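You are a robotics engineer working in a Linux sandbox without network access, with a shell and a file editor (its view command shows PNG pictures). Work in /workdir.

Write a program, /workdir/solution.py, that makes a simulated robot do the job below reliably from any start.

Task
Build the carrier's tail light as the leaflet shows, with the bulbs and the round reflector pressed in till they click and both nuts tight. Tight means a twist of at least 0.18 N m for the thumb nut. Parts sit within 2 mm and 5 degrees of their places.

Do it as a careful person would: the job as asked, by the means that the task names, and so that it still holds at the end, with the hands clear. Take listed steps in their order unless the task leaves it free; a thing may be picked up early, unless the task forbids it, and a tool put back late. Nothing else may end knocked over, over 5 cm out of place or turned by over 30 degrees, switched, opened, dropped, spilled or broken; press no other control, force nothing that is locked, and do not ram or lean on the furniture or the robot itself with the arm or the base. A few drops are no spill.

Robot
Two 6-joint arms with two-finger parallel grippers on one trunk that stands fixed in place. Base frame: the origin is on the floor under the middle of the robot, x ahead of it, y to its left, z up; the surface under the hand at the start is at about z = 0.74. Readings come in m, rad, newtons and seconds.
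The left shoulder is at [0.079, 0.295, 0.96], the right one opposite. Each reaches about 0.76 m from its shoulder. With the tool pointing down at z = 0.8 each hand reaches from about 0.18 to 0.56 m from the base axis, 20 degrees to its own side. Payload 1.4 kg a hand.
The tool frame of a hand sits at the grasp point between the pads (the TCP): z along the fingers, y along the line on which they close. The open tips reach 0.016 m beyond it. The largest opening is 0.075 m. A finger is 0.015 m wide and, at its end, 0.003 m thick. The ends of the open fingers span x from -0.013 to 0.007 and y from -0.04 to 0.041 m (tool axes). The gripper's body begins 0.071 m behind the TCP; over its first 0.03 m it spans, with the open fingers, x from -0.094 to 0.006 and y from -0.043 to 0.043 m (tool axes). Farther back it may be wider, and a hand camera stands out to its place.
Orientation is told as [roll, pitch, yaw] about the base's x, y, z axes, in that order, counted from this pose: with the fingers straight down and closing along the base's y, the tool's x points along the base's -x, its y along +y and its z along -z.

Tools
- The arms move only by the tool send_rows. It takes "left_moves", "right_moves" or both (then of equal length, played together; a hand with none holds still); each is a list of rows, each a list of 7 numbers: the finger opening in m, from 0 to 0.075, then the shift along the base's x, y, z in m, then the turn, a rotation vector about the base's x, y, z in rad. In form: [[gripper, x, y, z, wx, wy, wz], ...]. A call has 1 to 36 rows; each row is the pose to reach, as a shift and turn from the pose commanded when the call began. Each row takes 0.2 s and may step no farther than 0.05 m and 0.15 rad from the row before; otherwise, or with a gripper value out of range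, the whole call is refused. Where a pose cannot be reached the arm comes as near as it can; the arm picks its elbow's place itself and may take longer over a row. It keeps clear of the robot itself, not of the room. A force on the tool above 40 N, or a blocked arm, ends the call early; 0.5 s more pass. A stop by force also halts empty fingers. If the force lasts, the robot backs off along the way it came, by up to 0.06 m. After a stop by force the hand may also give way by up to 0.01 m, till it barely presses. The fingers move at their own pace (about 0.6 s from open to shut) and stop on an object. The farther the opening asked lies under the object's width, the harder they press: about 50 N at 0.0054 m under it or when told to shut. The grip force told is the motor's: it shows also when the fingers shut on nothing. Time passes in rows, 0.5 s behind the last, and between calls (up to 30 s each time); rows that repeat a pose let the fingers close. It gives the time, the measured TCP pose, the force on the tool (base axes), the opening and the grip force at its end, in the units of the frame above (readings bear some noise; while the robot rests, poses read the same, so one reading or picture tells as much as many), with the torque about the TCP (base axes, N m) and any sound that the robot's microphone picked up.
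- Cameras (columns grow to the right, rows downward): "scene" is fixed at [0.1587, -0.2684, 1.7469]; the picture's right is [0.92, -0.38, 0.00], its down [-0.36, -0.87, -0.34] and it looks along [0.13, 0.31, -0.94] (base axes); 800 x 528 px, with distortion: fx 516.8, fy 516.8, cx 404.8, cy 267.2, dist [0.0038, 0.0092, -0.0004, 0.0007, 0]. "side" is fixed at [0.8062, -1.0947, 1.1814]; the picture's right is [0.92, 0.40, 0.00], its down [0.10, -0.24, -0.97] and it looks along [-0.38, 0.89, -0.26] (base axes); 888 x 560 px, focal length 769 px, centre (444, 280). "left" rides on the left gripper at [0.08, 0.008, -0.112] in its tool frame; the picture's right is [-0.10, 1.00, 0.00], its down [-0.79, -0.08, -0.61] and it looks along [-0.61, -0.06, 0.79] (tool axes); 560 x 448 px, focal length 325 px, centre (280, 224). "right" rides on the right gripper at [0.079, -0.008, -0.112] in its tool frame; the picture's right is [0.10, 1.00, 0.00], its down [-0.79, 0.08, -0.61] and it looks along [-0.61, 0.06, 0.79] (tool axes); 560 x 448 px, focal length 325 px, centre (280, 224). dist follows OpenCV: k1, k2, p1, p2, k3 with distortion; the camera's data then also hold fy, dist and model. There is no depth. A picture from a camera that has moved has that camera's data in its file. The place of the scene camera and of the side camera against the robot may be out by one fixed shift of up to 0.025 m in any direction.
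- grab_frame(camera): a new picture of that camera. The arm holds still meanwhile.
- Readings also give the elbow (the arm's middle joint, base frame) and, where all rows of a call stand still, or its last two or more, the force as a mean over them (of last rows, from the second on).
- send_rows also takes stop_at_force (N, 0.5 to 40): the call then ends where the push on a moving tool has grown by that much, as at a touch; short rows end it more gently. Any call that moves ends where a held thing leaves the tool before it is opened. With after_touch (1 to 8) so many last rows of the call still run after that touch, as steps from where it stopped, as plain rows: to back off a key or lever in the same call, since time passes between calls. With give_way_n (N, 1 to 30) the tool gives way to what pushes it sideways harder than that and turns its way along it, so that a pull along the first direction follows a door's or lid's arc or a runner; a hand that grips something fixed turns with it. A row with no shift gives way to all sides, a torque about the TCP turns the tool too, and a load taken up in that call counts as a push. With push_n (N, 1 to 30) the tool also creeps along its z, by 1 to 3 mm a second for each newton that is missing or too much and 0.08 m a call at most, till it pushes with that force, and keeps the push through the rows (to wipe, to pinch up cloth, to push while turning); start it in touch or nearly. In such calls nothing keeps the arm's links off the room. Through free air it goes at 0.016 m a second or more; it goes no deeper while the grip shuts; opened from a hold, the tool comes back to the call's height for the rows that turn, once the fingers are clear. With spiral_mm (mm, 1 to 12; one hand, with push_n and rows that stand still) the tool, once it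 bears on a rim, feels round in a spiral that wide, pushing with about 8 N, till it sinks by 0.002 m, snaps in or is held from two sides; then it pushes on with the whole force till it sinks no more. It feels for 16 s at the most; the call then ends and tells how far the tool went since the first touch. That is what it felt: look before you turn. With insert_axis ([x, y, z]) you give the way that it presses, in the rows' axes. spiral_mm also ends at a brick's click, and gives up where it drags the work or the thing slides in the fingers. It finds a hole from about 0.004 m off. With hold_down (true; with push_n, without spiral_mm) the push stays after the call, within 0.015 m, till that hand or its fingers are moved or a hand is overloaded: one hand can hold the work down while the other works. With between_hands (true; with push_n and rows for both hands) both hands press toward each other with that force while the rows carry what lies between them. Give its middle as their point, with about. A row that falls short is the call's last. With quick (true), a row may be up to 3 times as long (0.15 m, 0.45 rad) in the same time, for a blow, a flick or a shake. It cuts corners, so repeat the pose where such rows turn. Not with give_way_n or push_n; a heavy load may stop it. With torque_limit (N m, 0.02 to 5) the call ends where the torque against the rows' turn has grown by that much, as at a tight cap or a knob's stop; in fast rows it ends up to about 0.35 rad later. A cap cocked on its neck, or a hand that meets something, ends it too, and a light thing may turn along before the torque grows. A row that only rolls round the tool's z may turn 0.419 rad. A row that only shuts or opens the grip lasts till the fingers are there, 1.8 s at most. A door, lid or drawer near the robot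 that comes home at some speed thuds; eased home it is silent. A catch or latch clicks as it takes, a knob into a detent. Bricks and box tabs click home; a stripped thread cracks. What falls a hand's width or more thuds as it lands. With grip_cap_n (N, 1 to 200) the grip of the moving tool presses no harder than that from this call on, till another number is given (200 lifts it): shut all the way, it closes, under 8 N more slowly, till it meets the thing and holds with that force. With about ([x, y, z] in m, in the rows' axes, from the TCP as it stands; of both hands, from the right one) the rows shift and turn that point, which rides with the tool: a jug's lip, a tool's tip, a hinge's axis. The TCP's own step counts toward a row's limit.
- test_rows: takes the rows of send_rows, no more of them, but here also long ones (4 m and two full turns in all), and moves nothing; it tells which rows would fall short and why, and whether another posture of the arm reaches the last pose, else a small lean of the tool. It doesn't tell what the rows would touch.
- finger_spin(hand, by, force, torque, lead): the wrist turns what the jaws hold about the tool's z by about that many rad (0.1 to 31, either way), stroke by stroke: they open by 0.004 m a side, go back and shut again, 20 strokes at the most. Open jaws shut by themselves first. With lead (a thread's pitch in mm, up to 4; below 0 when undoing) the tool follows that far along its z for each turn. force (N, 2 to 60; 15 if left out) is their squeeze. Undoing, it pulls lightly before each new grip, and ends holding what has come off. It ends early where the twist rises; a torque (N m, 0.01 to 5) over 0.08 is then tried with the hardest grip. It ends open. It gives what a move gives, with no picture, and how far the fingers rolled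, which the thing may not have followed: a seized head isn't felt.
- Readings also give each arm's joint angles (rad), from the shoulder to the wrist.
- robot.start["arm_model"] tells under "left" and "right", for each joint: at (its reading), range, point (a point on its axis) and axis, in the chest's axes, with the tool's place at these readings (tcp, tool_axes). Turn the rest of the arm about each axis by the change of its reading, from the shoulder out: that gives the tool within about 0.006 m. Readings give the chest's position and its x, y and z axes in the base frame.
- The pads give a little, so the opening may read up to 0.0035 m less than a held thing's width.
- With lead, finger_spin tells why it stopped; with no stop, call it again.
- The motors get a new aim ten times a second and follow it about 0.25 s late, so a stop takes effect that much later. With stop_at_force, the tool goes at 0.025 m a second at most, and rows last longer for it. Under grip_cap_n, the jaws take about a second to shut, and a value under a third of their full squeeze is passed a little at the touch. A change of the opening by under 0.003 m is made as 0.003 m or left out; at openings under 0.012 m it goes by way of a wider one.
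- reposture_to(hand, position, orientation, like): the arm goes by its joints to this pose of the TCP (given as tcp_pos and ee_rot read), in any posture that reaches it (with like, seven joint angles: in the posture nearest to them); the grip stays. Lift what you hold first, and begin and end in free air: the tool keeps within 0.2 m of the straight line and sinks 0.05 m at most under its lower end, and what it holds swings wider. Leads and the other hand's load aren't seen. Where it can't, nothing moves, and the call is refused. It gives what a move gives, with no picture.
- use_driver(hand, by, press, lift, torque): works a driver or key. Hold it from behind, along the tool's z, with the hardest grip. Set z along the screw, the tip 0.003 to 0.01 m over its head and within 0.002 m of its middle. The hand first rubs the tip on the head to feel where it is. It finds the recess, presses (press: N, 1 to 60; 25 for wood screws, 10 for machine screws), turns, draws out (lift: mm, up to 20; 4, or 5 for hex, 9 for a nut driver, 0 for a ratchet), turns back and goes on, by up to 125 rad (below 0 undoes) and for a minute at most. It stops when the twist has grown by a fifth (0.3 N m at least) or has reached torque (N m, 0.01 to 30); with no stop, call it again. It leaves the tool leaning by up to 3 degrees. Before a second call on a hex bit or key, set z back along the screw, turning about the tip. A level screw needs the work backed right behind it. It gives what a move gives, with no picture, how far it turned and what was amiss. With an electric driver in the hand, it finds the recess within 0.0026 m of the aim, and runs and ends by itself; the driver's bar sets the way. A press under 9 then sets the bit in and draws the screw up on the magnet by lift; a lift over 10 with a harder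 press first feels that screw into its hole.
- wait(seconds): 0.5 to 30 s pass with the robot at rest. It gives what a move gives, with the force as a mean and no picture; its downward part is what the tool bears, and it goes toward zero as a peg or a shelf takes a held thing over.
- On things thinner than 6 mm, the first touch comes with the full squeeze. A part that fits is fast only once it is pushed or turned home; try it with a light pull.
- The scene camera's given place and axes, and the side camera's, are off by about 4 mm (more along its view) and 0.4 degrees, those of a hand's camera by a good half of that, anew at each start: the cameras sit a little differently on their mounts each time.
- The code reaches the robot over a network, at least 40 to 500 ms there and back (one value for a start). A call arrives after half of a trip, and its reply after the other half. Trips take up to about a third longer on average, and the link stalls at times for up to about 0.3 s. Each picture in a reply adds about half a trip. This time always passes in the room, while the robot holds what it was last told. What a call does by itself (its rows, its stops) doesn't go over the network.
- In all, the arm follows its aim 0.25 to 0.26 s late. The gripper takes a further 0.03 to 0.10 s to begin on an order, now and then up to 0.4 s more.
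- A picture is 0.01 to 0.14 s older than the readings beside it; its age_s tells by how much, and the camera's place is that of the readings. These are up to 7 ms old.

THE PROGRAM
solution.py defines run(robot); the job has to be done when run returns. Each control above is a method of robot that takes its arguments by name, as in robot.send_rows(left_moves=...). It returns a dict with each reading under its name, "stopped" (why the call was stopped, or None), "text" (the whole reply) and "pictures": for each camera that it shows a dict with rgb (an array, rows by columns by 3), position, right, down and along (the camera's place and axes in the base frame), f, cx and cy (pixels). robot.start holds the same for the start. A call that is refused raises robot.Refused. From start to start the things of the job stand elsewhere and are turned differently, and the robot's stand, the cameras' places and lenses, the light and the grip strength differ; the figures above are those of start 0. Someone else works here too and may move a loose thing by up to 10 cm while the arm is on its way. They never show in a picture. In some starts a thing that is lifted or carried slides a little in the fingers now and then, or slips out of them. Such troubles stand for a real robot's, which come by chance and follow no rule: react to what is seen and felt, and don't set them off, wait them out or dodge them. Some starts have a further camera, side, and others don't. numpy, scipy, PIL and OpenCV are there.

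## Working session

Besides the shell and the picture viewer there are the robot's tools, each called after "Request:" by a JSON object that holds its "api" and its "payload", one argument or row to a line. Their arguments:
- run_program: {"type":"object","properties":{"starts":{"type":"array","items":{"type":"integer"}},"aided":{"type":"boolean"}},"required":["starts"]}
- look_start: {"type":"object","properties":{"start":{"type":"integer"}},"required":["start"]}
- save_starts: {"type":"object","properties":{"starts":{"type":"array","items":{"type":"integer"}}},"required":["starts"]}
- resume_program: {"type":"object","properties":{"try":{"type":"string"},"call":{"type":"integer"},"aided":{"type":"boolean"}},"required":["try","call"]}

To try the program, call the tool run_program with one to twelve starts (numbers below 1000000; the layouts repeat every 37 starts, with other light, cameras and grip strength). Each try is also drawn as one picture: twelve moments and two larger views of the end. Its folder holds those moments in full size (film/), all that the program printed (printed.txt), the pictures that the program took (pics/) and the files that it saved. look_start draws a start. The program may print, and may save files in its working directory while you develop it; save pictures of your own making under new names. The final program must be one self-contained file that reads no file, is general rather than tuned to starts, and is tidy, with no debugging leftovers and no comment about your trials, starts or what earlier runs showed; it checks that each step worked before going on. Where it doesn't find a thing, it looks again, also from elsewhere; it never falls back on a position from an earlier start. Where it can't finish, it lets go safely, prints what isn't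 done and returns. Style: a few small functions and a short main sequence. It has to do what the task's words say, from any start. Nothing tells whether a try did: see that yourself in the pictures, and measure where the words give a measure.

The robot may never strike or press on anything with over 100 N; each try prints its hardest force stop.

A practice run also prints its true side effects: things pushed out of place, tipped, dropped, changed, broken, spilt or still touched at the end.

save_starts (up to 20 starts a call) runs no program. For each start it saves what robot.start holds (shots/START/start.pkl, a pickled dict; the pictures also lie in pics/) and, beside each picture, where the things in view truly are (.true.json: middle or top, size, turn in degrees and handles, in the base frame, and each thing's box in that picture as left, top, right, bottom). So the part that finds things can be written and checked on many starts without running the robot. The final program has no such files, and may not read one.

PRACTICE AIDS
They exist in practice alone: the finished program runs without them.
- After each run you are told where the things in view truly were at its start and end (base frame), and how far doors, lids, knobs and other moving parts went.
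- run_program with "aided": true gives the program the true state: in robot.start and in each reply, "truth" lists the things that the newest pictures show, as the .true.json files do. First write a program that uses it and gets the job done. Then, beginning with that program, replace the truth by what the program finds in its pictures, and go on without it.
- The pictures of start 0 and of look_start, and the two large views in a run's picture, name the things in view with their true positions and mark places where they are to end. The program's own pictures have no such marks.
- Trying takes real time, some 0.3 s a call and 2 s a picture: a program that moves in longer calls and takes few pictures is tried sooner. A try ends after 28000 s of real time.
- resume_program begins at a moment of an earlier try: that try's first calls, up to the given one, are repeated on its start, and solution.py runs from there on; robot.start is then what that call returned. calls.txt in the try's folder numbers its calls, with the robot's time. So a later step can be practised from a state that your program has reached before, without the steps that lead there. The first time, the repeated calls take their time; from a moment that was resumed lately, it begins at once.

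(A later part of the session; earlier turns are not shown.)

```bash
cd /workdir && cat src/c_vision.py src/d_finding.py
```

```text
from b_models import *


# ------------------------------------------------------------------ fitting models to pictures

class View:
    """A picture, the pose of its camera, and the pixels that nothing of the robot covers."""

    def __init__(self, picture, pose):
        self.rgb, self.f, self.pose = picture['rgb'], picture['f'], pose
        self.centre = np.array([picture['cx'], picture['cy']]) - 0.5
        if 'dist' in picture:
            lens = np.array([[self.f, 0, self.centre[0]], [0, picture.get('fy', self.f), self.centre[1]], Z])
            plain = lens.copy()
            plain[1, 1] = self.f
            self.rgb = cv2.undistort(self.rgb, lens, np.array(picture['dist'], float), None, plain)
        self.smooth = cv2.GaussianBlur(self.rgb, (0, 0), 0.8)
        self.open = np.zeros(self.rgb.shape[:2], np.uint8)
        self.open[4:-4, 4:-4] = 1

    @property
    def eye(self):
        return self.pose[:3, 3]

    @cached_property
    def edges(self):
        return edge_maps(self, 0.3)

    @cached_property
    def broad_edges(self):
        return cv2.dilate(self.edges.astype(np.int16), np.ones((3, 3))).astype(np.int8)

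    def pixels(self, points):
        seen = (points - self.eye) @ self.pose[:3, :3]
        return self.f * seen[..., :2] / np.maximum(seen[..., 2:], MM) + self.centre

    def sample(self, image, pixels):
        x, y = np.moveaxis(np.clip(pixels + 0.5, 0, np.array(image.shape[1::-1]) - 1).astype(int), -1, 0)
        return image[y, x]

    def sees(self, points):
        return self.sample(self.open, self.pixels(points)) > 0

    def blot(self, mask, points, margin):
        """Clears from the mask what lies within the points' hull, or within margin pixels of it."""
        if len(points):
            hull = cv2.convexHull(np.clip(self.pixels(points), -3000, 3000).round().astype(np.int32))
            cv2.fillConvexPoly(mask, hull, 0)
            cv2.polylines(mask, [hull], True, 0, 2 * margin + 1)

    def project(self, points, directions):
        """The pixels of points on lines, and the unit normals of those lines in the picture."""
        pixels = self.pixels(points)
        return pixels, unit(self.pixels(points + 0.1 * MM * directions) - pixels)[:, ::-1] * [1, -1]

    def match(self, points, directions, reach):
        """For each point on a line: how many pixels off the nearest strong edge lies, how far to
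        trust that, and how that distance changes as the point shifts."""
        if not len(points):
            return np.zeros(0), np.zeros(0), np.zeros((0, 3))
        pixels, normals = self.project(points, directions)
        steps = np.arange(-reach - 1.5, reach + 1.6, 0.5)
        colours = 0
        for aside in (-1.2, 0, 1.2):
            at = (pixels + aside * normals[:, ::-1] * [1, -1])[:, None] + steps[:, None] * normals[:, None]
            colours += cv2.remap(self.smooth, at.astype(np.float32), None, cv2.INTER_CUBIC) / 3
        steps, contrast = steps[2:-2], norm(colours[:, 4:] - colours[:, :-4])
        left, middle, right = contrast[:, :-2], contrast[:, 1:-1], contrast[:, 2:]
        peaks = (middle >= left) * (middle > right) * np.sqrt(middle) * np.exp(-(steps[1:-1] / reach) ** 2)
        best = np.arange(len(points)), peaks.argmax(1)
        a, b, c = left[best], middle[best], right[best]
        offsets = steps[1:-1][best[1]] + np.clip(0.25 * (a - c) / np.minimum(a - 2 * b + c, -1e-6), -0.5, 0.5)
        seen = (points - self.eye) @ self.pose[:3, :3]
        slopes = self.f / seen[:, 2:] * np.c_[normals, -dot(normals, seen[:, :2]) / seen[:, 2]]
        return offsets, np.clip((b - 6) / 30, 0, 1) * (peaks[best] > 0), slopes @ self.pose[:3, :3].T


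def adjust(prior, doubt, measure, reaches, start=None):
    """The pose that agrees best with a prior of this covariance and with the edges. measure(pose,
    reach) gives their offsets, weights and derivatives. Gives the pose, its covariance, and how much
    of the edges' length was found in place."""
    pose, firmness = prior if start is None else start, inverse(doubt)
    for reach in reaches:
        offsets, trust, slopes = measure(pose, reach)
        step = np.zeros(6)
        for _ in range(4):
            weighted = slopes.T * trust / (1 + ((offsets - slopes @ step) / (0.35 * reach)) ** 2) / 0.5
            spread = inverse(weighted @ slopes + firmness)
            step = spread @ (weighted @ offsets + firmness @ between(pose, prior))
        pose = nudge(pose, step)
    return pose, spread, np.sqrt(trust) * (abs(offsets - slopes @ step) < 1)


def fixture_lines(view, solids):
    points, directions = silhouette(FIXTURE_EDGES, view.eye)
    seen = view.sees(points)
    seen[seen] = ~hidden(points[seen], view.eye, solids)
    return points[seen], directions[seen]


def edge_maps(view, blur):
    """For each of eight directions, how much more edge there is along it than across it (up to 100).
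    All clear edges count alike, and each only along its ridge."""
    image = view.smooth.astype(np.float32)
    gx, gy = cv2.Sobel(image, -1, 1, 0) / 8, cv2.Sobel(image, -1, 0, 1) / 8
    xx, xy, yy = (cv2.transform(a * b, np.ones((1, 3))) for a, b in ((gx, gx), (gx, gy), (gy, gy)))
    faint = 4 + (cv2.blur(image.mean(2), (15, 15)) / 32) ** 2
    scale = view.open / (np.maximum(xx + yy, 2 * cv2.GaussianBlur(xx + yy, (0, 0), 2)) + faint)
    maps = [cv2.GaussianBlur(((xx - yy) * np.cos(a) + 2 * xy * np.sin(a)) * scale, (0, 0), blur)
            for a in np.arange(8) * np.pi / 4]
    return (np.dstack(maps) * 100).astype(np.int8)


def direction_index(normals):
    return np.round(np.arctan2(normals[:, 1], normals[:, 0]) * 8 / np.pi).astype(int) % 8


def rough_cameras(view, doubt, span=48):
    """A few poses of the camera, drawn by its covariance and then panned, that put the board's edges
    near those in the picture."""
    maps = np.pad(edge_maps(view, 2.5), ((span, span), (span, span), (0, 0))).transpose(2, 0, 1).copy()
    given, options = view.pose, []
    points, directions = (rows[::2] for rows in silhouette(FIXTURE_EDGES, view.eye))
    for step in np.random.default_rng(0).multivariate_normal(np.zeros(6), 1.5 * doubt, 200):
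        view.pose = nudge(given, step)
        seen = view.sees(points)
        pixels, normals = view.project(points[seen], directions[seen])
        score = np.zeros((span + 1, span + 1), np.int32)
        for (x, y), k in zip(pixels.round().astype(int), direction_index(normals)):
            score += maps[k, y:y + 2 * span + 1:2, x:x + 2 * span + 1:2]
        y, x = np.array(np.unravel_index(score.argmax(), score.shape)) * 2 - span
        options.append((score.max(), view.pose @ turn(np.array([y, -x, 0]) / view.f / 1.1)))
    view.pose = given
    return [pose for _, pose in sorted(options, key=lambda option: -option[0])[:5]]


def locate_camera(view, doubt, solids):
    """Corrects the view's pose by the board's edges. Gives the covariance, or None if they don't fit."""
    prior = view.pose
    rough = np.trace(doubt[3:, 3:]) + np.trace(doubt[:3, :3]) / 0.25 ** 2 > 0.035 ** 2

    def measure(pose, reach):
        view.pose = pose
        points, directions = fixture_lines(view, solids)
        offsets, trust, slopes = view.match(points, directions, reach)
        return offsets, trust, -np.c_[slopes, np.cross(points - view.eye, slopes)]

    if rough:
        fits = [adjust(prior, doubt, measure, (9, 7, 5, 4, 3, 2, 2), start) for start in rough_cameras(view, doubt)]
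    else:
        fits = [adjust(prior, doubt, measure, (6, 4, 3, 2))]
    pose, spread, view.found = max(fits, key=lambda fit: fit[2].sum())
    found, share = view.found.sum(), view.found.mean() if len(view.found) else 0
    good = any(found > least and share > part for least, part in (((35, 0.8), (100, 0.66)) if rough else ((25, 0.6), (120, 0.48))))
    view.pose = pose if good else prior
    return spread if good else None


def fit_part(part, views, doubt, solids=None, reaches=(5, 3, 2, 2)):
    """The part moved to fit the views."""
    lift = shift(part.shape.height / 2 * Z)

    def measure(centre, reach):
        trial, rows = part.at(centre @ inverse(lift)), []
        for view in views:
            points, directions = trial.lines(view.eye)
            if solids is not None:
                seen = view.sees(points) & ~hidden(points, view.eye, solids)
                points, directions = points[seen], directions[seen]
            offsets, trust, slopes = view.match(points, directions, reach)
            trust *= min(1, 20 / (len(points) + 1))
            rows.append((offsets, trust, np.c_[slopes, np.cross(points - trial.middle, slopes)]))
        return map(np.concatenate, zip(*rows))

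    return part.at(adjust(part.pose @ lift, doubt, measure, reaches)[0] @ inverse(lift))


def doubt_of(mm, degrees):
    return np.diag(np.r_[np.ones(3) * mm * MM, np.ones(3) * degrees * DEG] ** 2)


def camera_pose(picture):
    pose = shift(picture['position'])
    pose[:3, :3] = Rotation.from_matrix(np.c_[picture['right'], picture['down'], picture['along']]).as_matrix()
    return pose


def grid(xs, ys, z):
    return np.array(list(itertools.product(xs, ys, [z])))


def find_board(picture):
    """The robot's base in the board's frame, from a picture of the fixed camera."""
    view = View(picture, camera_pose(picture))
    red, _, blue = np.moveaxis(view.smooth.astype(np.float32), -1, 0)
    warmth = (red - blue) / (red + blue + 20)
    wood = np.clip((warmth - np.median(warmth)) * 10, 0, 1)
    maps = edge_maps(view, 2.0) / np.float32(100)
    edges = FIXTURE_EDGES[(FIXTURE_EDGES[:, 9] > 0) | (FIXTURE_EDGES[:, 2] == BOARD)][::5]
    inside = grid((-0.17, -0.11, -0.05, 0.053), np.linspace(-0.31, 0.31, 10), BOARD)
    outside = np.vstack([grid((-0.02, 0.02, -0.21, 0.155), np.linspace(-0.17, 0.17, 7), BOARD),
                         grid(np.linspace(-0.17, 0.12, 6), (-0.345, 0.345), BOARD)])
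    places, options = grid(np.arange(0.25, 0.7, 0.005), np.arange(-0.25, 0.25, 0.005), 0), []
    for spin in turn(Z, np.arange(-15, 16, 3) * DEG):
        ways = direction_index(view.project(carry(spin, edges[:, :3]) + 0.45 * X, carry(spin, edges[:, 3:6]))[1])
        cues = [(maps[..., k], point, 1) for k, point in zip(ways, edges[:, :3])]
        cues += [(wood, point, 1) for point in inside] + [(wood, point, -1) for point in outside]
        score = sum(sign * view.sample(image, view.pixels(places + carry(spin, point))) for image, point, sign in cues)
        options.append((score.max(), shift(places[score.argmax()]) @ spin))
    return inverse(max(options, key=lambda option: option[0])[1])
from c_vision import *


# ------------------------------------------------------------------ finding the loose parts

# The tilts (degrees) at which each kind of part can rest, on the flat or across the board's edge.
RESTS = {'cup': (0, 24, 72, 180), 'bulb': (0, 90), 'lens': (0, 14, 93, 180), 'nut': (0, 60, 90, 180),
         'reflector': (0, 25, 180), 'bezel': (-30, -12, 0, 12, 30)}
BEZEL_LEVELS = (BOARD, BEZEL_REST[2], SEATS['lens'][0][2] + SHAPES['lens'].height)
# Kind and colour in the order of the search: their number, and the circles (height, radius) that they show.
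KIT = {('bezel', ''): (1, []),
       ('lens', 'red'): (3, [(48, 22.5)]), ('lens', 'orange'): (1, [(48, 22.5)]), ('lens', 'white'): (1, [(48, 22.5)]),
       ('reflector', 'red'): (1, [(17, 19)]), ('nut', 'brass'): (2, [(17, 12)]),
       ('bulb', 'white'): (5, [(10, 9.7), (27, 9.7)]), ('cup', 'chrome'): (5, [(22, 17), (14, 14)])}


def ramp(value, low, high):
    return np.clip((value - low) / (high - low), 0, 1)


@lru_cache(maxsize=20)
def colour_cue(view, colour, radius):
    """For each pixel, how much it looks like part of a thing of this colour and size, from 0 to 1."""
    red, green, blue = np.moveaxis(view.smooth.astype(np.float32) + 5, -1, 0)
    redness, yellowness = 1 - green / red, 1 - blue / green
    if colour == 'red':
        return ramp(redness, 0.55, 0.65)
    if colour == 'orange':
        return ramp(yellowness, 0.5, 0.65) * ramp(redness, 0.2, 0.3) * ramp(redness, 0.7, 0.6)
    if colour == 'brass':
        return ramp(yellowness - redness, 0.12, 0.25) * ramp(redness, 0.45, 0.35) * ramp(redness, -0.12, -0.04)
    if colour == 'white':
        width = np.ones(int(3 * radius * view.f / max(view.eye[2] - BOARD, 0.12)), np.uint8)
        around = cv2.morphologyEx(np.where(view.open, blue, 260), cv2.MORPH_OPEN, np.outer(width, width))
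        return ramp(blue / around, 1.07, 1.27) * ramp(yellowness, 0.22, 0.15)
    return ramp(redness, 0.55, 0.45)


def resting(kind, place, tilt, heading):
    """The part with its middle over the place and its lowest point as high as the place."""
    shape, pose = SHAPES[kind], turn(Z, heading) @ turn(Y, tilt)
    if kind == 'bezel':
        return Part(kind, shift(place + abs(np.sin(tilt)) * shape.width / 2 * Z) @ pose)
    pose[:3, 3] = place - pose[:3, 2] * shape.height / 2
    pose[2, 3] = place[2] + (shape.section @ [np.sin(tilt), -np.cos(tilt)]).max()
    return Part(kind, pose)


def rests(part):
    """The ways in which the part may lie about where it is: in a seat, or on each of the levels there."""
    kind, place = part.kind, part.middle
    yield from (Part(kind, shift(seat)) for seat in SEATS[kind] if norm((place - seat)[:2]) < 0.02)
    under = FIXTURE_SOLIDS[distance(place * [1, 1, 0], FIXTURE_SOLIDS) < 0]
    levels = {*ground(place + ring_edge(0, 0, 0, 12 * MM)[:, :3]), *under[under[:, 2] > 0.01, 6]}
    for level, tilt in itertools.product(BEZEL_LEVELS if kind == 'bezel' else levels, np.array(RESTS[kind]) * DEG):
        if kind == 'bezel':
            headings = np.arctan2(*part.pose[1::-1, 0]) + np.arange(-4, 5) * DEG
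        else:
            headings = np.linspace(0, 2 * np.pi, 1 + int(20 * np.sin(tilt) + 0.5), endpoint=False)
        yield from (resting(kind, np.r_[place[:2], level], tilt, heading) for heading in headings)


def rest_doubt(part):
    """How far a part that was guessed so may be off: hardly in tilt if it stands square."""
    tilt = 1 if abs(part.axis[2]) > 0.995 else 5
    return doubt_of(np.array([3, 3, 0.5 + 0.4 * tilt]), np.array([tilt, tilt, 10]))


def worth(view, points):
    """How good the view is for each of these points; zero where it doesn't show them."""
    sight = view.eye - points
    return view.sees(points) * unit(sight)[..., 2] ** 2 / (norm(sight) + 0.1) ** 2


def best_views(views, place, solids, count=4):
    around = place + 15 * MM * np.array([0 * X, X, -X, Y, -Y])
    worths = [(worth(view, around) * ~hidden(around, view.eye, solids)).mean() for view in views]
    return [views[k] for k in np.argsort(worths)[::-1][:count] if worths[k] > 0.25 * max(worths)]


def likeness(part, views, offsets=np.zeros((1, 3)), solids=None, every=1):
    """How well the part's lines lie along the views' edges if it is shifted by each offset: the mean
    (up to 1), and the sum of what each point has over chance."""
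    total, count = 0, 3
    for view in views:
        points, directions = (rows[::every] for rows in part.lines(view.eye))
        shown = slice(None) if solids is None else ~hidden(points, view.eye, solids)
        pixels, normals = view.project(points[shown], directions[shown])
        moved = pixels[:, None] + view.pixels(part.middle + offsets) - view.pixels(part.middle)
        x, y = np.moveaxis(np.clip(moved + 0.5, 0, np.array(view.open.shape[::-1]) - 1).astype(int), -1, 0)
        total += (view.broad_edges if every > 1 else view.edges)[y, x, direction_index(normals)[:, None]].sum(0) / 100
        count += 0.8 * view.open[y, x].sum(0, dtype=int) + 0.2 * len(pixels)
    return total / count, total - 0.2 * count


def best_shifts(parts, views, offsets):
    """Each part shifted to where it fits the views best; the best first."""
    scores = np.array([likeness(part, views, offsets, every=2)[1] for part in parts])
    return [parts[k].at(shift(offsets[scores[k].argmax()]) @ parts[k].pose) for k in np.argsort(-scores.max(1))]


def colour_share(part, views):
    """How much of the part's coloured end has that colour in the views."""
    size = part.shape
    core = carry(part.pose, np.vstack([ring_edge(0, 0, z * size.height, size.radius / 2)[:, :3] for z in (0.6, 0.85)]))
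    shares = [view.sample(colour_cue(view, part.colour, size.radius), view.pixels(core))[view.sees(core)] for view in views]
    return np.concatenate([[0], *shares]).mean()


def sunk(part):
    """Whether the part would be inside the board or something fixed on it."""
    low = part.middle[2] < 0.772 and part.kind not in ('bezel', 'reflector')
    return low and distance(part.middle, FIXTURE_SOLIDS).min() < 5.5 * MM


def belief(part, views, solids=None):
    """How sure it is that the part lies so, up to 1, and the weight of that evidence."""
    colour = ramp(colour_share(part, views), -0.1, 0.4) if part.colour else 1
    return np.ravel(likeness(part, views, solids=solids)) * colour * (not sunk(part))


def identify(part, views, solids):
    """The belief in, and the pose of, the part as it fits best near where it is thought to be."""
    if part.kind != 'bezel':
        views = best_views(views, part.middle + part.shape.height / 2 * Z, solids)
        solids = solids[distance(part.middle, solids) < 0.09]
    if not views:
        return 0, part
    guesses, steps = [part, *(part.at(rest.pose) for rest in rests(part))], np.arange(-12, 13, 2) * MM
    guesses = [part, *best_shifts(guesses, views, grid(steps, steps, 0))[:6]]
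    parts = [fit_part(guess, views, rest_doubt(guess), solids, (4, 3, 2, 2)) for guess in guesses]
    best = max(parts, key=lambda option: belief(option, views, solids)[1])
    return belief(best, views, solids)[0], best


def promise(kind, colour, places, views, known):
    """For each place, how much the views show a round thing there, of this size and colour and not yet known."""
    around = np.arange(16) * np.pi / 8
    rays, ways = np.c_[np.cos(around), np.sin(around)], np.arange(16) % 8
    circles = np.array(KIT[kind, colour][1]) * MM
    rims, cores, weights = np.zeros((3, len(circles), len(places))) + np.array([0, 0, 0.5])[:, None, None]
    for view in views:
        new = view.open.copy()
        for part in known:
            view.blot(new, part.lines(view.eye)[0], 2)
        cue = cv2.blur(colour_cue(view, colour, SHAPES[kind].radius) * new, (7, 7))
        edges = cv2.GaussianBlur(view.broad_edges.astype(np.float32) * new[..., None], (0, 0), 1.0) / 100
        for k, (height, radius) in enumerate(circles):
            seen = view.sample(new, view.pixels(places + height * Z)) > 0
            points = places[seen] + height * Z
            pixels, weight = view.pixels(points)[:, None], worth(view, points)
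            spokes = rays * (radius * view.f / norm(view.eye - points))[:, None, None]
            x, y = np.moveaxis(np.clip(pixels + spokes + 0.5, 0, np.array(new.shape[::-1]) - 1).astype(int), -1, 0)
            rims[k, seen] += weight * edges[y, x, ways].mean(1)
            cores[k, seen] += weight * view.sample(cue, pixels + spokes[:, ::4] / 2).mean(1)
            weights[k, seen] += weight
    return (np.maximum(rims, 0) * cores / weights ** 2).max(0)


def apart(part, others):
    return all(distance(part.middle, np.array([other.solid()]))[0] > 4 * MM for other in others)


def search(kind, colour, places, views, known, tries):
    """The parts of one kind and colour that may lie at the places, with the belief in each; the surest first."""
    solids = np.array([*FIXTURE_SOLIDS, *(part.solid() for part in known)])
    if kind == 'bezel':
        xs, ys = np.arange(-0.17, 0.24, 0.004), np.arange(-0.14, 0.14, 0.004)
        views = sorted(views, key=lambda view: -worth(view, places[::50]).mean())[:6]
        guesses = [find_flat(kind, views, xs, ys, z, np.arange(-40, 41, 2)) for z in BEZEL_LEVELS]
        return [max((identify(guess, views, solids) for guess in guesses), key=lambda option: option[0])]
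    hope, options, found = promise(kind, colour, places, views, known), [], []
    while len(options) < tries and hope.max() > 0.02:
        place = places[hope.argmax()]
        hope[norm(places - place) < 0.6 * SHAPES[kind].radius + 0.012] = 0
        options.append(identify(replace(resting(kind, place, 0, 0), colour=colour), views, solids))
    for score, part in sorted(options, key=lambda option: -option[0]):
        if score > 0.15 and apart(part, known + [other for _, other in found]):
            found.append((score, part))
    return found


def find_flat(kind, views, xs, ys, z, turns):
    """The leaflet or the bezel, standing at one of these places and turns, fitted to the views."""
    options = []
    for spin in turn(Z, turns * DEG):
        places, score = grid(xs, ys, z), 0
        for view in views:
            points, directions = (rows[::4] for rows in Part(kind, shift(places.mean(0)) @ spin).lines(view.eye))
            ways = direction_index(view.project(points, directions)[1])
            score += sum(view.sample(view.broad_edges[..., k], view.pixels(places + point - places.mean(0))).astype(int)
                         for k, point in zip(ways, points))
        options.append((score.max(), shift(places[score.argmax()]) @ spin))
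    guess = Part(kind, max(options, key=lambda option: option[0])[1])
    return fit_part(guess, views, doubt_of(np.array([5, 5, 1]), np.array([0.3, 0.3, 2])), FIXTURE_SOLIDS)
```

```bash
cd /workdir && cat src/e_arm.py src/f_bench.py
```

```text
from d_finding import *


# ------------------------------------------------------------------ one arm, calibrated as it goes

WIDE = 0.075
# How the true joint angles differ from their readings: joint, cause, expected size and its spread (mrad).
JOINT_ERRORS = [(1, 'zero', 3, 4), (2, 'zero', 1.5, 3), (3, 'zero', 0, 45), (4, 'zero', 0, 35), (5, 'zero', 0, 45),
                (1, 'load', 1.0, 0.3), (2, 'load', 1.4, 0.4), (3, 'load', 5.7, 1.5), (4, 'load', 0.6, 0.4),
                (3, 'slack', 2.3, 0.8), (4, 'slack', 2.8, 0.8), (3, 'angle', -0.8, 1), (4, 'angle', -2.3, 1),
                (0, 'way', -1.9, 0.5), (4, 'way', -1, 0.4), *((joint, 'here', 0, 1.2) for joint in range(6))]
FIRST_DOUBT = np.diag(np.r_[18, 18, 6, 6, 8, 15, 2.5, 2.5, 3, 3, 3, 3, [error[3] for error in JOINT_ERRORS]] * MM) ** 2
JOINT_NOISE = np.array([0.9, 0.6, 0.6, 0.7, 0.7, 0.7]) * MM
FRICTION = np.array([3.0, 6.0, 6.0, 3.5, 2.5, 3.0]) * MM
STRETCH = np.array([0, 0.5, 1, 0.5, 0, 0])  # changes the reach alone
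GIVE = np.array([12.5, 13.5, 14, 105, 101, 100]) * MM  # rad for each N m on a joint


class Trouble(Exception):
    """A step did not go as meant."""


class Arm:
    """Knows where its tool truly is. Its unknowns (the place of its shoulder, its camera's mount,
    the errors of its joints) are learnt from each picture of the board by a Kalman filter."""

    def __init__(self, robot, name):
        self.robot, self.name, self.side = robot, name, SIDES[name]
        self.base = np.eye(4)
        self.reply, self.opening = robot.start, WIDE
        self.mount = inverse(self.reading()) @ camera_pose(robot.start['pictures'][name])
        self.errors = np.r_[0, 0, 0, 0, -20, 0, np.zeros(6), [error[2] for error in JOINT_ERRORS]] * MM
        self.doubt = FIRST_DOUBT
        self.q = self.aim = joints(self.reading(), self.side)
        self.way, self.sounds = np.zeros(6), []

    def read(self, what):
        return np.array(self.reply[f'{self.name}_{what}'])

    def reading(self):
        roll, pitch, yaw = self.read('ee_rot')
        return shift(self.read('tcp_pos')) @ turn(Z, yaw) @ turn(Y, pitch) @ turn(X, roll) @ DOWN

    def _causes(self, q):
        """How much each of the joint errors turns each joint."""
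        poses = links(q, self.side)
        places, axes = poses[:6, :3, 3], np.einsum('kij,kj->ki', poses[:6, :3, :3], JOINT_AXES)
        masses = [(1, 1.0, places[1:3].mean(0)), (2, 0.8, places[2:4].mean(0)), (3, 0.4, places[4]),
                  (5, 0.8, carry(poses[6], np.array([-0.044, 0, -0.11]))[0])]
        load = sum(dot(np.cross(at - places, -9.8 * kg * Z), axes) * (np.arange(6) <= link) for link, kg, at in masses)
        causes = dict(zero=np.ones(6), here=np.ones(6), load=load, slack=np.tanh(10 * load), angle=q, way=self.way)
        return np.array([np.eye(6)[joint] * causes[cause][joint] for joint, cause, _, _ in JOINT_ERRORS]).T

    def _stand(self):
        shoulder = shift(SHOULDER * [1, self.side, 1])
        return nudge(self.base @ shoulder, self.errors[:6]) @ inverse(shoulder)

    def _fold(self, q):
        """A nearly straight arm falls short of its readings, the more the larger its wrist's errors are:
        it reaches as far as with an elbow bend of hypot(bend, fold / bend)."""
        wrist, swing, roll = self.errors[14:17]
        return abs(1.8 * wrist * np.cos(q[..., 0]) + (1.1 * swing - 0.4 * roll) * np.sin(q[..., 0]))

    def _links(self, q=None):
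        q = self.q if q is None else q
        bend = np.maximum(q[..., 2], 0.1)
        short = np.multiply.outer(np.hypot(bend, self._fold(q) / bend) - bend, STRETCH)
        return self._stand() @ links(q + short + self._causes(q.reshape(-1, 6)[-1]) @ self.errors[12:], self.side)

    def tool(self, q=None):
        """Where the tool truly is, now or at these joint readings."""
        return self._links(q)[6]

    def camera(self):
        """The camera's pose in the tool's frame."""
        return nudge(self.mount, self.errors[6:12])

    def solve(self, tools):
        """The joint readings at which the tool has these poses; for many at once, to a degree or so."""
        true = joints(inverse(self._stand()) @ tools, self.side)
        q = true - self._causes(self.q) @ self.errors[12:]
        if q.ndim == 1:
            q = true - self._causes(q) @ self.errors[12:]
        square, fold = q[..., 2] ** 2 / 2, self._fold(q)
        bend = np.sqrt(np.maximum(square + np.sqrt(np.maximum(square ** 2 - fold ** 2, 0)), fold))
        return q + np.multiply.outer(bend - q[..., 2], STRETCH)

    def freedom(self, q):
        """For rows of joint readings, how far (rad) they keep from the joints' ends, from full stretch and,
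        by a like measure, from the robot's body."""
        bend = q[:, 2] - self._fold(q) / np.maximum(q[:, 2], 0.01)
        freedom = np.minimum(np.minimum(q - JOINT_MIN, JOINT_MAX - q).min(1), 0.15 * (bend - 0.14))
        freedom[freedom > 0] = np.minimum(freedom[freedom > 0], 8 * (body_gap(q[freedom > 0], self.side) - 5 * MM))
        return freedom

    def look(self, solids, held=None):
        """A picture with its camera's true pose; view.located tells whether the board confirmed it."""
        poses = self._links()
        tool, prior = poses[6], poses[6] @ self.camera()
        view = View(self.robot.grab_frame(camera=self.name)['pictures'][self.name], prior)
        width = self.read('grip_width')
        for points in (finger_points(width, 1), finger_points(width, -1), BODY_POINTS + 10 * MM * Z):
            view.blot(view.open, carry(tool, points), 5)
        past_hand = view.open.copy()
        if held:
            view.blot(view.open, held.at(tool @ held.pose).lines(view.eye)[0], 5)

        def spins(axes, about):
            return np.c_[np.cross(axes, view.eye - about), axes].T

        by_joint = spins(np.einsum('kij,kj->ki', poses[:6, :3, :3], JOINT_AXES), poses[:6, :3, 3])
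        by_mount = np.kron(np.eye(2), tool[:3, :3])
        effect = np.c_[np.eye(6)[:, :3], spins(np.eye(3), poses[0, :3, 3]), by_mount, by_joint @ self._causes(self.q)]
        noise = (by_joint * JOINT_NOISE ** 2) @ by_joint.T + doubt_of(0.3, 0.05)
        for known in (self.doubt, self.doubt + 0.15 * FIRST_DOUBT):
            doubt = effect @ known @ effect.T + noise
            spread = locate_camera(view, doubt, solids)
            view.located = spread is not None
            if view.located:
                gain = known @ effect.T @ inverse(doubt)
                self.errors = self.errors + gain @ between(prior, view.pose)
                self.doubt = known - gain @ (doubt - spread) @ gain.T
                break
        view.open, view.tool = past_hand, view.pose @ inverse(self.camera())
        return view

    def note(self, reply):
        """Takes in the readings after a call."""
        self.reply, before = reply, self.q
        self.sounds += [line for line in reply['text'].splitlines() if 'heard' in line]
        self.q = joints(self.reading(), self.side)
        self.way = np.clip(self.way + (self.q - before) / (3 * MM), -1, 1)
        kept = np.r_[np.ones(len(self.errors) - 6), np.full(6, np.exp(-abs(self.q - before).max() / 0.3))]
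        self.errors, self.doubt = kept * self.errors, np.outer(kept, kept) * self.doubt + (1 - kept ** 2) * FIRST_DOUBT
        stretch = np.diff(ramp(np.array([before[2], self.q[2]]), 0.95, 0.3))
        outward = 1.5 * MM * stretch * np.array([np.cos(self.q[0]), np.sin(self.q[0])])
        self.doubt[:2, :2] += np.outer(outward, outward)  # the readings of a stretched arm are less true
        return reply

    def send(self, path, **options):
        """Aims the joints at each row of path in turn."""
        aims = [self.aim]
        for q in path:
            step = between(*links(np.array([aims[-1], q]), self.side)[6])
            aims += [*np.linspace(aims[-1], q, int(max(norm(step[:3]) / 0.047, norm(step[3:]) / 0.14)) + 2)[1:]]
        for first in range(0, len(aims) - 1, 36):
            now, *poses = links(np.array(aims[first:first + 37]), self.side)[6]
            rows = [[self.opening, *map(float, between(now, pose))] for pose in poses]
            reply = self.note(self.robot.send_rows(**{f'{self.name}_moves': rows}, **options))
            self.aim = aims[first + len(rows)]
            if reply['stopped'] or 'out of reach' in reply['text']:
                self.aim = self.q
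                raise Trouble(reply['stopped'] or 'a pose was out of reach')

    def follow(self, stops, pace=1.0, lead=0.0):
        """Takes the joints through the stops, aiming a little ahead of them against friction."""
        stops = np.array([self.q, *stops])
        dense = np.vstack([np.linspace(a, b, 12, endpoint=False) for a, b in zip(stops, stops[1:])] + [stops[-1]])
        tools = links(dense, self.side)[6]
        steps = np.array([between(a, b) for a, b in zip(tools, tools[1:])])
        sizes = [norm(steps[:, :3]) / 0.04, norm(steps[:, 3:]) / 0.125, abs(np.diff(dense, axis=0)).max(1) / 0.14]
        rows = np.r_[0, np.cumsum(np.max(sizes, 0) / pace + 1e-9)]
        marks = np.linspace(0, rows[-1], int(rows[-1]) + 2)
        path = np.array([np.interp(marks, rows, joint) for joint in dense.T]).T
        ways = np.clip(self.way + np.diff(path, axis=0) * len(path) / (3 * MM), -1, 1)
        self.send(path[1:] + FRICTION * ways + lead)

    def fly(self, stops):
        """Follows the stops through free air and comes to rest, where the joints lie close to their aim."""
        self.follow(stops)
        for _ in range(4):
            before = self.q
            if abs(self.aim - before).max() > 0.025:
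                self.note(self.robot.wait(seconds=0.5))
            if abs(self.q - before).max() < 0.004:
                break
        self.aim = self.q + np.clip(self.aim - self.q, -1.5 * FRICTION, 1.5 * FRICTION)

    def slide(self, step, pace=0.12):
        """Shifts the tool slowly in a straight line."""
        lead = np.clip(self.aim - self.q - FRICTION * self.way, -1.5 * FRICTION, 1.5 * FRICTION)
        self.follow([self.solve(shift(step * part) @ self.tool()) for part in (0.5, 1)], pace, lead)

    def _levers(self, points):
        """How points of the hand shift as each joint turns."""
        poses = self._links()
        axes = np.einsum('kij,kj->ki', poses[:6, :3, :3], JOINT_AXES)
        return np.cross(axes[:, None], carry(poses[6], points) - poses[:6, None, :3, 3])

    def height(self, points, targets):
        return (carry(self.tool(), points) - targets)[:, 2].mean()

    def centre(self, points, targets):
        """Brings points of the hand right over their targets, by the wrist alone, which has the least friction."""
        for _ in range(6):
            miss = (targets - carry(self.tool(), points))[:, :2]
            if norm(miss).max() < 0.5 * MM + 0.03 * max(self.height(points, targets) - 6 * MM, 0):
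                break
            step = np.r_[0, 0, 0, np.linalg.lstsq(self._levers(points)[3:, :, :2].reshape(3, -1).T, miss.ravel())[0]]
            slack = np.sign(step) * np.maximum(FRICTION - np.sign(step) * (self.aim - self.q), 0)
            self.send([self.aim + (abs(step) > MM) * (0.7 * slack + np.clip(0.9 * step, -0.04, 0.04))])

    def approach(self, points, targets):
        """Lowers points of the hand to their targets in short steps, centring them after each.
        Gives the height at which they stay over the targets."""
        stalls = 0
        for steps_left in range(10, -1, -1):
            self.centre(points, targets)
            height = self.height(points, targets)
            if height < 1.5 * MM or stalls > 1 or not steps_left:
                return height
            self.slide(-(height - 0.5 * MM) / np.ceil(height / (12 * MM)) * Z)
            stalls += self.height(points, targets) > height - MM

    def press(self, tool, point, force):
        """Lets a point of the hand push down with this force, without drifting from that pose."""
        aim = self.solve(tool) - GIVE * self._levers(point)[:, 0, 2] * force
        self.send([*np.linspace(self.aim, aim, int(abs(aim - self.aim).max() / 0.025) + 2)[1:], aim])

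    def relax(self):
        """Stops pushing on what the hand touches."""
        self.send([self.q + np.clip(self.aim - self.q, -FRICTION / 2, FRICTION / 2)])

    def grip(self, opening, **options):
        self.opening = float(np.clip(opening, 0, WIDE))
        self.send([self.aim] * 2, **options)
        return float(self.read('grip_width'))
from e_arm import *


# ------------------------------------------------------------------ the bench: what stands where, and moving about it

SURE = {'lens': 0.45, 'reflector': 0.45, 'nut': 0.27, 'bulb': 0.36, 'cup': 0.25, 'bezel': 0.33}


class Bench:
    def __init__(self, robot):
        self.robot = robot
        self.arms = [Arm(robot, name) for name in SIDES]
        self.arm = self.held = self.grasp = None
        self.parts, self.room, self.snags = [], list(FURNITURE), []

    def start(self):
        """Clears the fixed camera's view and finds the board and the leaflet in it."""
        for arm in self.arms:
            arm.fly([self.home(arm)])
        scene = self.robot.grab_frame(camera='scene')['pictures']['scene']
        base = find_board(scene)
        for arm in self.arms:
            arm.base = base
        view = View(scene, base @ camera_pose(scene))
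        locate_camera(view, doubt_of(5, 0.5), FIXTURE_SOLIDS)
        leaflet = find_flat('leaflet', [view], np.arange(0.12, 0.34, 0.004), np.arange(-0.16, 0.16, 0.004), 0.746,
                            np.arange(-24, 25, 1.5))
        self.room += [leaflet.solid(), [*base[:2, 3], *TRUNK_CORNER[:2], np.arctan2(*base[1::-1, 0]), 0, TRUNK_CORNER[2], 0]]
        self.parts = [Part('bezel', shift(BEZEL_REST))]

    def home(self, arm):
        return joints(shift([0.26, 0.47 * arm.side, 0.99]) @ turn(Z, 0.5 * arm.side) @ DOWN, arm.side)

    def solids(self, without=None):
        return np.array([*FIXTURE_SOLIDS, *(part.solid() for part in self.parts if part is not without)])

    def clearance(self, tools, balls, without=None):
        """For each tool pose, the least distance (up to 25 mm) from the balls that ride with it to anything else."""
        if len(tools) > 1000:
            return np.concatenate([self.clearance(half, balls, without) for half in np.array_split(tools, 2)])
        points = carry(tools, balls[:, :3])
        gaps = np.full(points.shape[:-1], 0.025, np.float32)
        x, y, z = np.moveaxis(points, -1, 0).astype(np.float32, order='C')
        radii = np.broadcast_to(balls[:, 3].astype(np.float32), x.shape)
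        for solid in np.array([*self.room, *self.solids(without)], np.float32):
            reach, top = norm(solid[2:4]) + solid[5] + 0.025, solid[6] + solid[2] * solid[7] + 0.025
            near = (z - radii < top) & (np.maximum(abs(x - solid[0]), abs(y - solid[1])) - radii < reach)
            gaps[near] = np.minimum(gaps[near], distance(points[near], solid[None])[:, 0] - radii[near])
        return gaps.min(-1)

    def holding(self):
        """The held part where it now is."""
        return self.held.at(self.arm.tool() @ self.held.pose)

    def balls(self, arm):
        return np.vstack([hand_balls(max(arm.opening, arm.read('grip_width')))] + [part.balls() for part in [self.held] if part])

    def use(self, arm):
        """Makes this the arm at work, once the other is out of its way."""
        if self.arm not in (arm, None):
            self.travel(self.arm.tool(self.home(self.arm)))
        self.arm = arm

    def travel(self, goal):
        """Takes the tool to goal through free air, over whatever is in the way."""
        arm, balls = self.arm, self.balls(self.arm)
        here, options = arm.tool(), []
        need = min(22 * MM, self.clearance(np.array([here, goal]), balls).min() - MM)

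        def detour(tool, height, out):
            outward = unit((tool[:3, 3] - carry(arm.base, SHOULDER * [1, arm.side, 1])[0]) * [1, 1, 0])
            rise = max(height - tool[2, 3], 0)
            tools = shift(rise * Z + np.outer(out - rise * np.array([0, 0.3, -0.3, 0.6, -0.6, 1, 1.5]), outward)) @ tool
            usable = (arm.freedom(arm.solve(tools)) > 0) & (self.clearance(tools, balls) >= need)
            return [tools[usable.argmax()]] if (rise or out) and usable.any() else []

        for out, height in itertools.product((0, 0.05, 0.1), (0, 0.84, 0.87, 0.91, 0.96, 1.02)):
            stops = [arm.solve(tool) for tool in (*detour(here, height, out), *detour(goal, height, out), goal)]
            path = np.vstack([np.linspace(a, b, 20) for a, b in zip([arm.q, *stops], stops)])
            gaps = body_gap(path, arm.side)
            spare = min(self.clearance(arm.tool(path), balls).min() - need, 0.3 * (gaps.min() - min(*gaps[[0, -1]], 9 * MM) + MM))
            options.append((spare, stops))
            if spare >= 0:
                break
        arm.fly(max(options, key=lambda option: option[0])[1])

    def look(self):
        return self.arm.look(self.solids(), self.held)

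    def look_at(self, point, away, arms=None, unlike=None):
        """A view of the point from about that far, as steep as an arm can get it, or from another side
        than the view unlike."""
        leans = itertools.product(np.arange(-180, 180, 15), (-30, -15, 0, 15, 30, 45), (-20, 0, 20))
        attitudes = np.array([turn(Z, a * DEG) @ turn(Y, -b * DEG) @ turn(X, c * DEG) @ DOWN for a, b, c in leans])
        options = []
        for arm, extra in itertools.product(arms or self.arms, (0, 0.04)):
            aim = carry(arm.camera(), (away + extra) * Z - 0.75 * (away + extra - 0.2) * Y)[0]
            tools = shift(point) @ attitudes @ shift(-aim)
            q, sight = arm.solve(tools), unit((tools @ arm.camera())[:, :3, 3] - point)
            cost = angle(sight, Z) + 0.2 * abs(q - arm.q).max(1) + 0.1 * abs(q[:, 5]) + 0.25 * (arm is not self.arm)
            if unlike:
                cost += 3 * np.maximum(0.55 - angle(sight, unit(unlike.eye - point)), 0)
            usable = np.flatnonzero(arm.freedom(q) > 0.045)
            usable = usable[self.clearance(tools[usable], hand_balls(WIDE)) > 20 * MM]
            options += [(cost[k] + 8 * extra, arm, tools[k]) for k in usable]
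        if not options:
            return None
        _, arm, tool = min(options, key=lambda option: option[0])
        self.use(arm)
        self.travel(tool)
        if arm.opening < WIDE:
            arm.grip(WIDE)
        return self.look()

    def survey(self, aside=0.0):
        """Views of the whole bench, each place in two or more."""
        views = []
        for arm in self.arms:
            places = [(-0.06, 0.1), (-0.18, 0.1), (-0.18, 0.31), (-0.06, 0.33), (0.06, 0.31), (0.18, 0.29),
                      (0.18, 0.1), (0.06, 0.1), (-0.06, 0.1)]
            views += [self.look_at(np.array([x + aside, (y - aside) * arm.side, BOARD]), 0.33, [arm]) for x, y in places][1:]
        return [view for view in views if view and view.located]

    def places(self):
        """Where on the board and the table round it a loose part may lie."""
        places = grid(np.arange(-0.25, 0.32, 0.003), np.arange(-0.44, 0.44, 0.003), 0)
        places[:, 2] = ground(places)
        for solid in np.array([*self.room, *self.solids()])[:, None]:
            places = places[distance(places + 0.012 * Z, solid)[:, 0] > MM]
        return places

    def examine(self, part):
        """Whether two close views show the part about there. If so, its pose is put right."""
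        views = []
        for point in part.marks + part.middle - part.pose[:3, 3]:
            first = self.look_at(point, 0.2)
            views += filter(None, [first, first and self.look_at(point, 0.2, [self.arm], first)])
        score, seen = identify(part, views, self.solids(part))
        if score > SURE[part.kind]:
            part.pose = seen.pose
        return score > SURE[part.kind]

    def missing(self, kind, colour):
        return max(KIT[kind, colour][0] - sum((part.kind, part.colour) == (kind, colour) for part in self.parts), 0)

    def take_stock(self, views, places):
        """Adds to the known parts those missing ones that the views show, after a closer look where in doubt."""
        for sort in filter(lambda sort: self.missing(*sort), KIT):
            for score, part in search(*sort, places, views, self.parts, 3 * self.missing(*sort) + 4):
                if self.missing(*sort) and (score > SURE[part.kind] + 0.1 or self.examine(part)) and apart(part, self.parts):
                    self.parts.append(part)

    def find_missing(self, near=None):
        """Looks for the parts whose places aren't known: round a place, if one is given, and then all over."""
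        if near is not None:
            views = [self.look_at(np.r_[near[:2], BOARD] + 0.06 * aside, 0.3) for aside in (X, Y, -X, -Y)]
            places = self.places()
            self.take_stock(list(filter(None, views)), places[norm((places - near)[:, :2]) < 0.15])
        for aside in (0, 0.035):
            if any(self.missing(*sort) for sort in KIT):
                self.take_stock(self.survey(aside), self.places())
```

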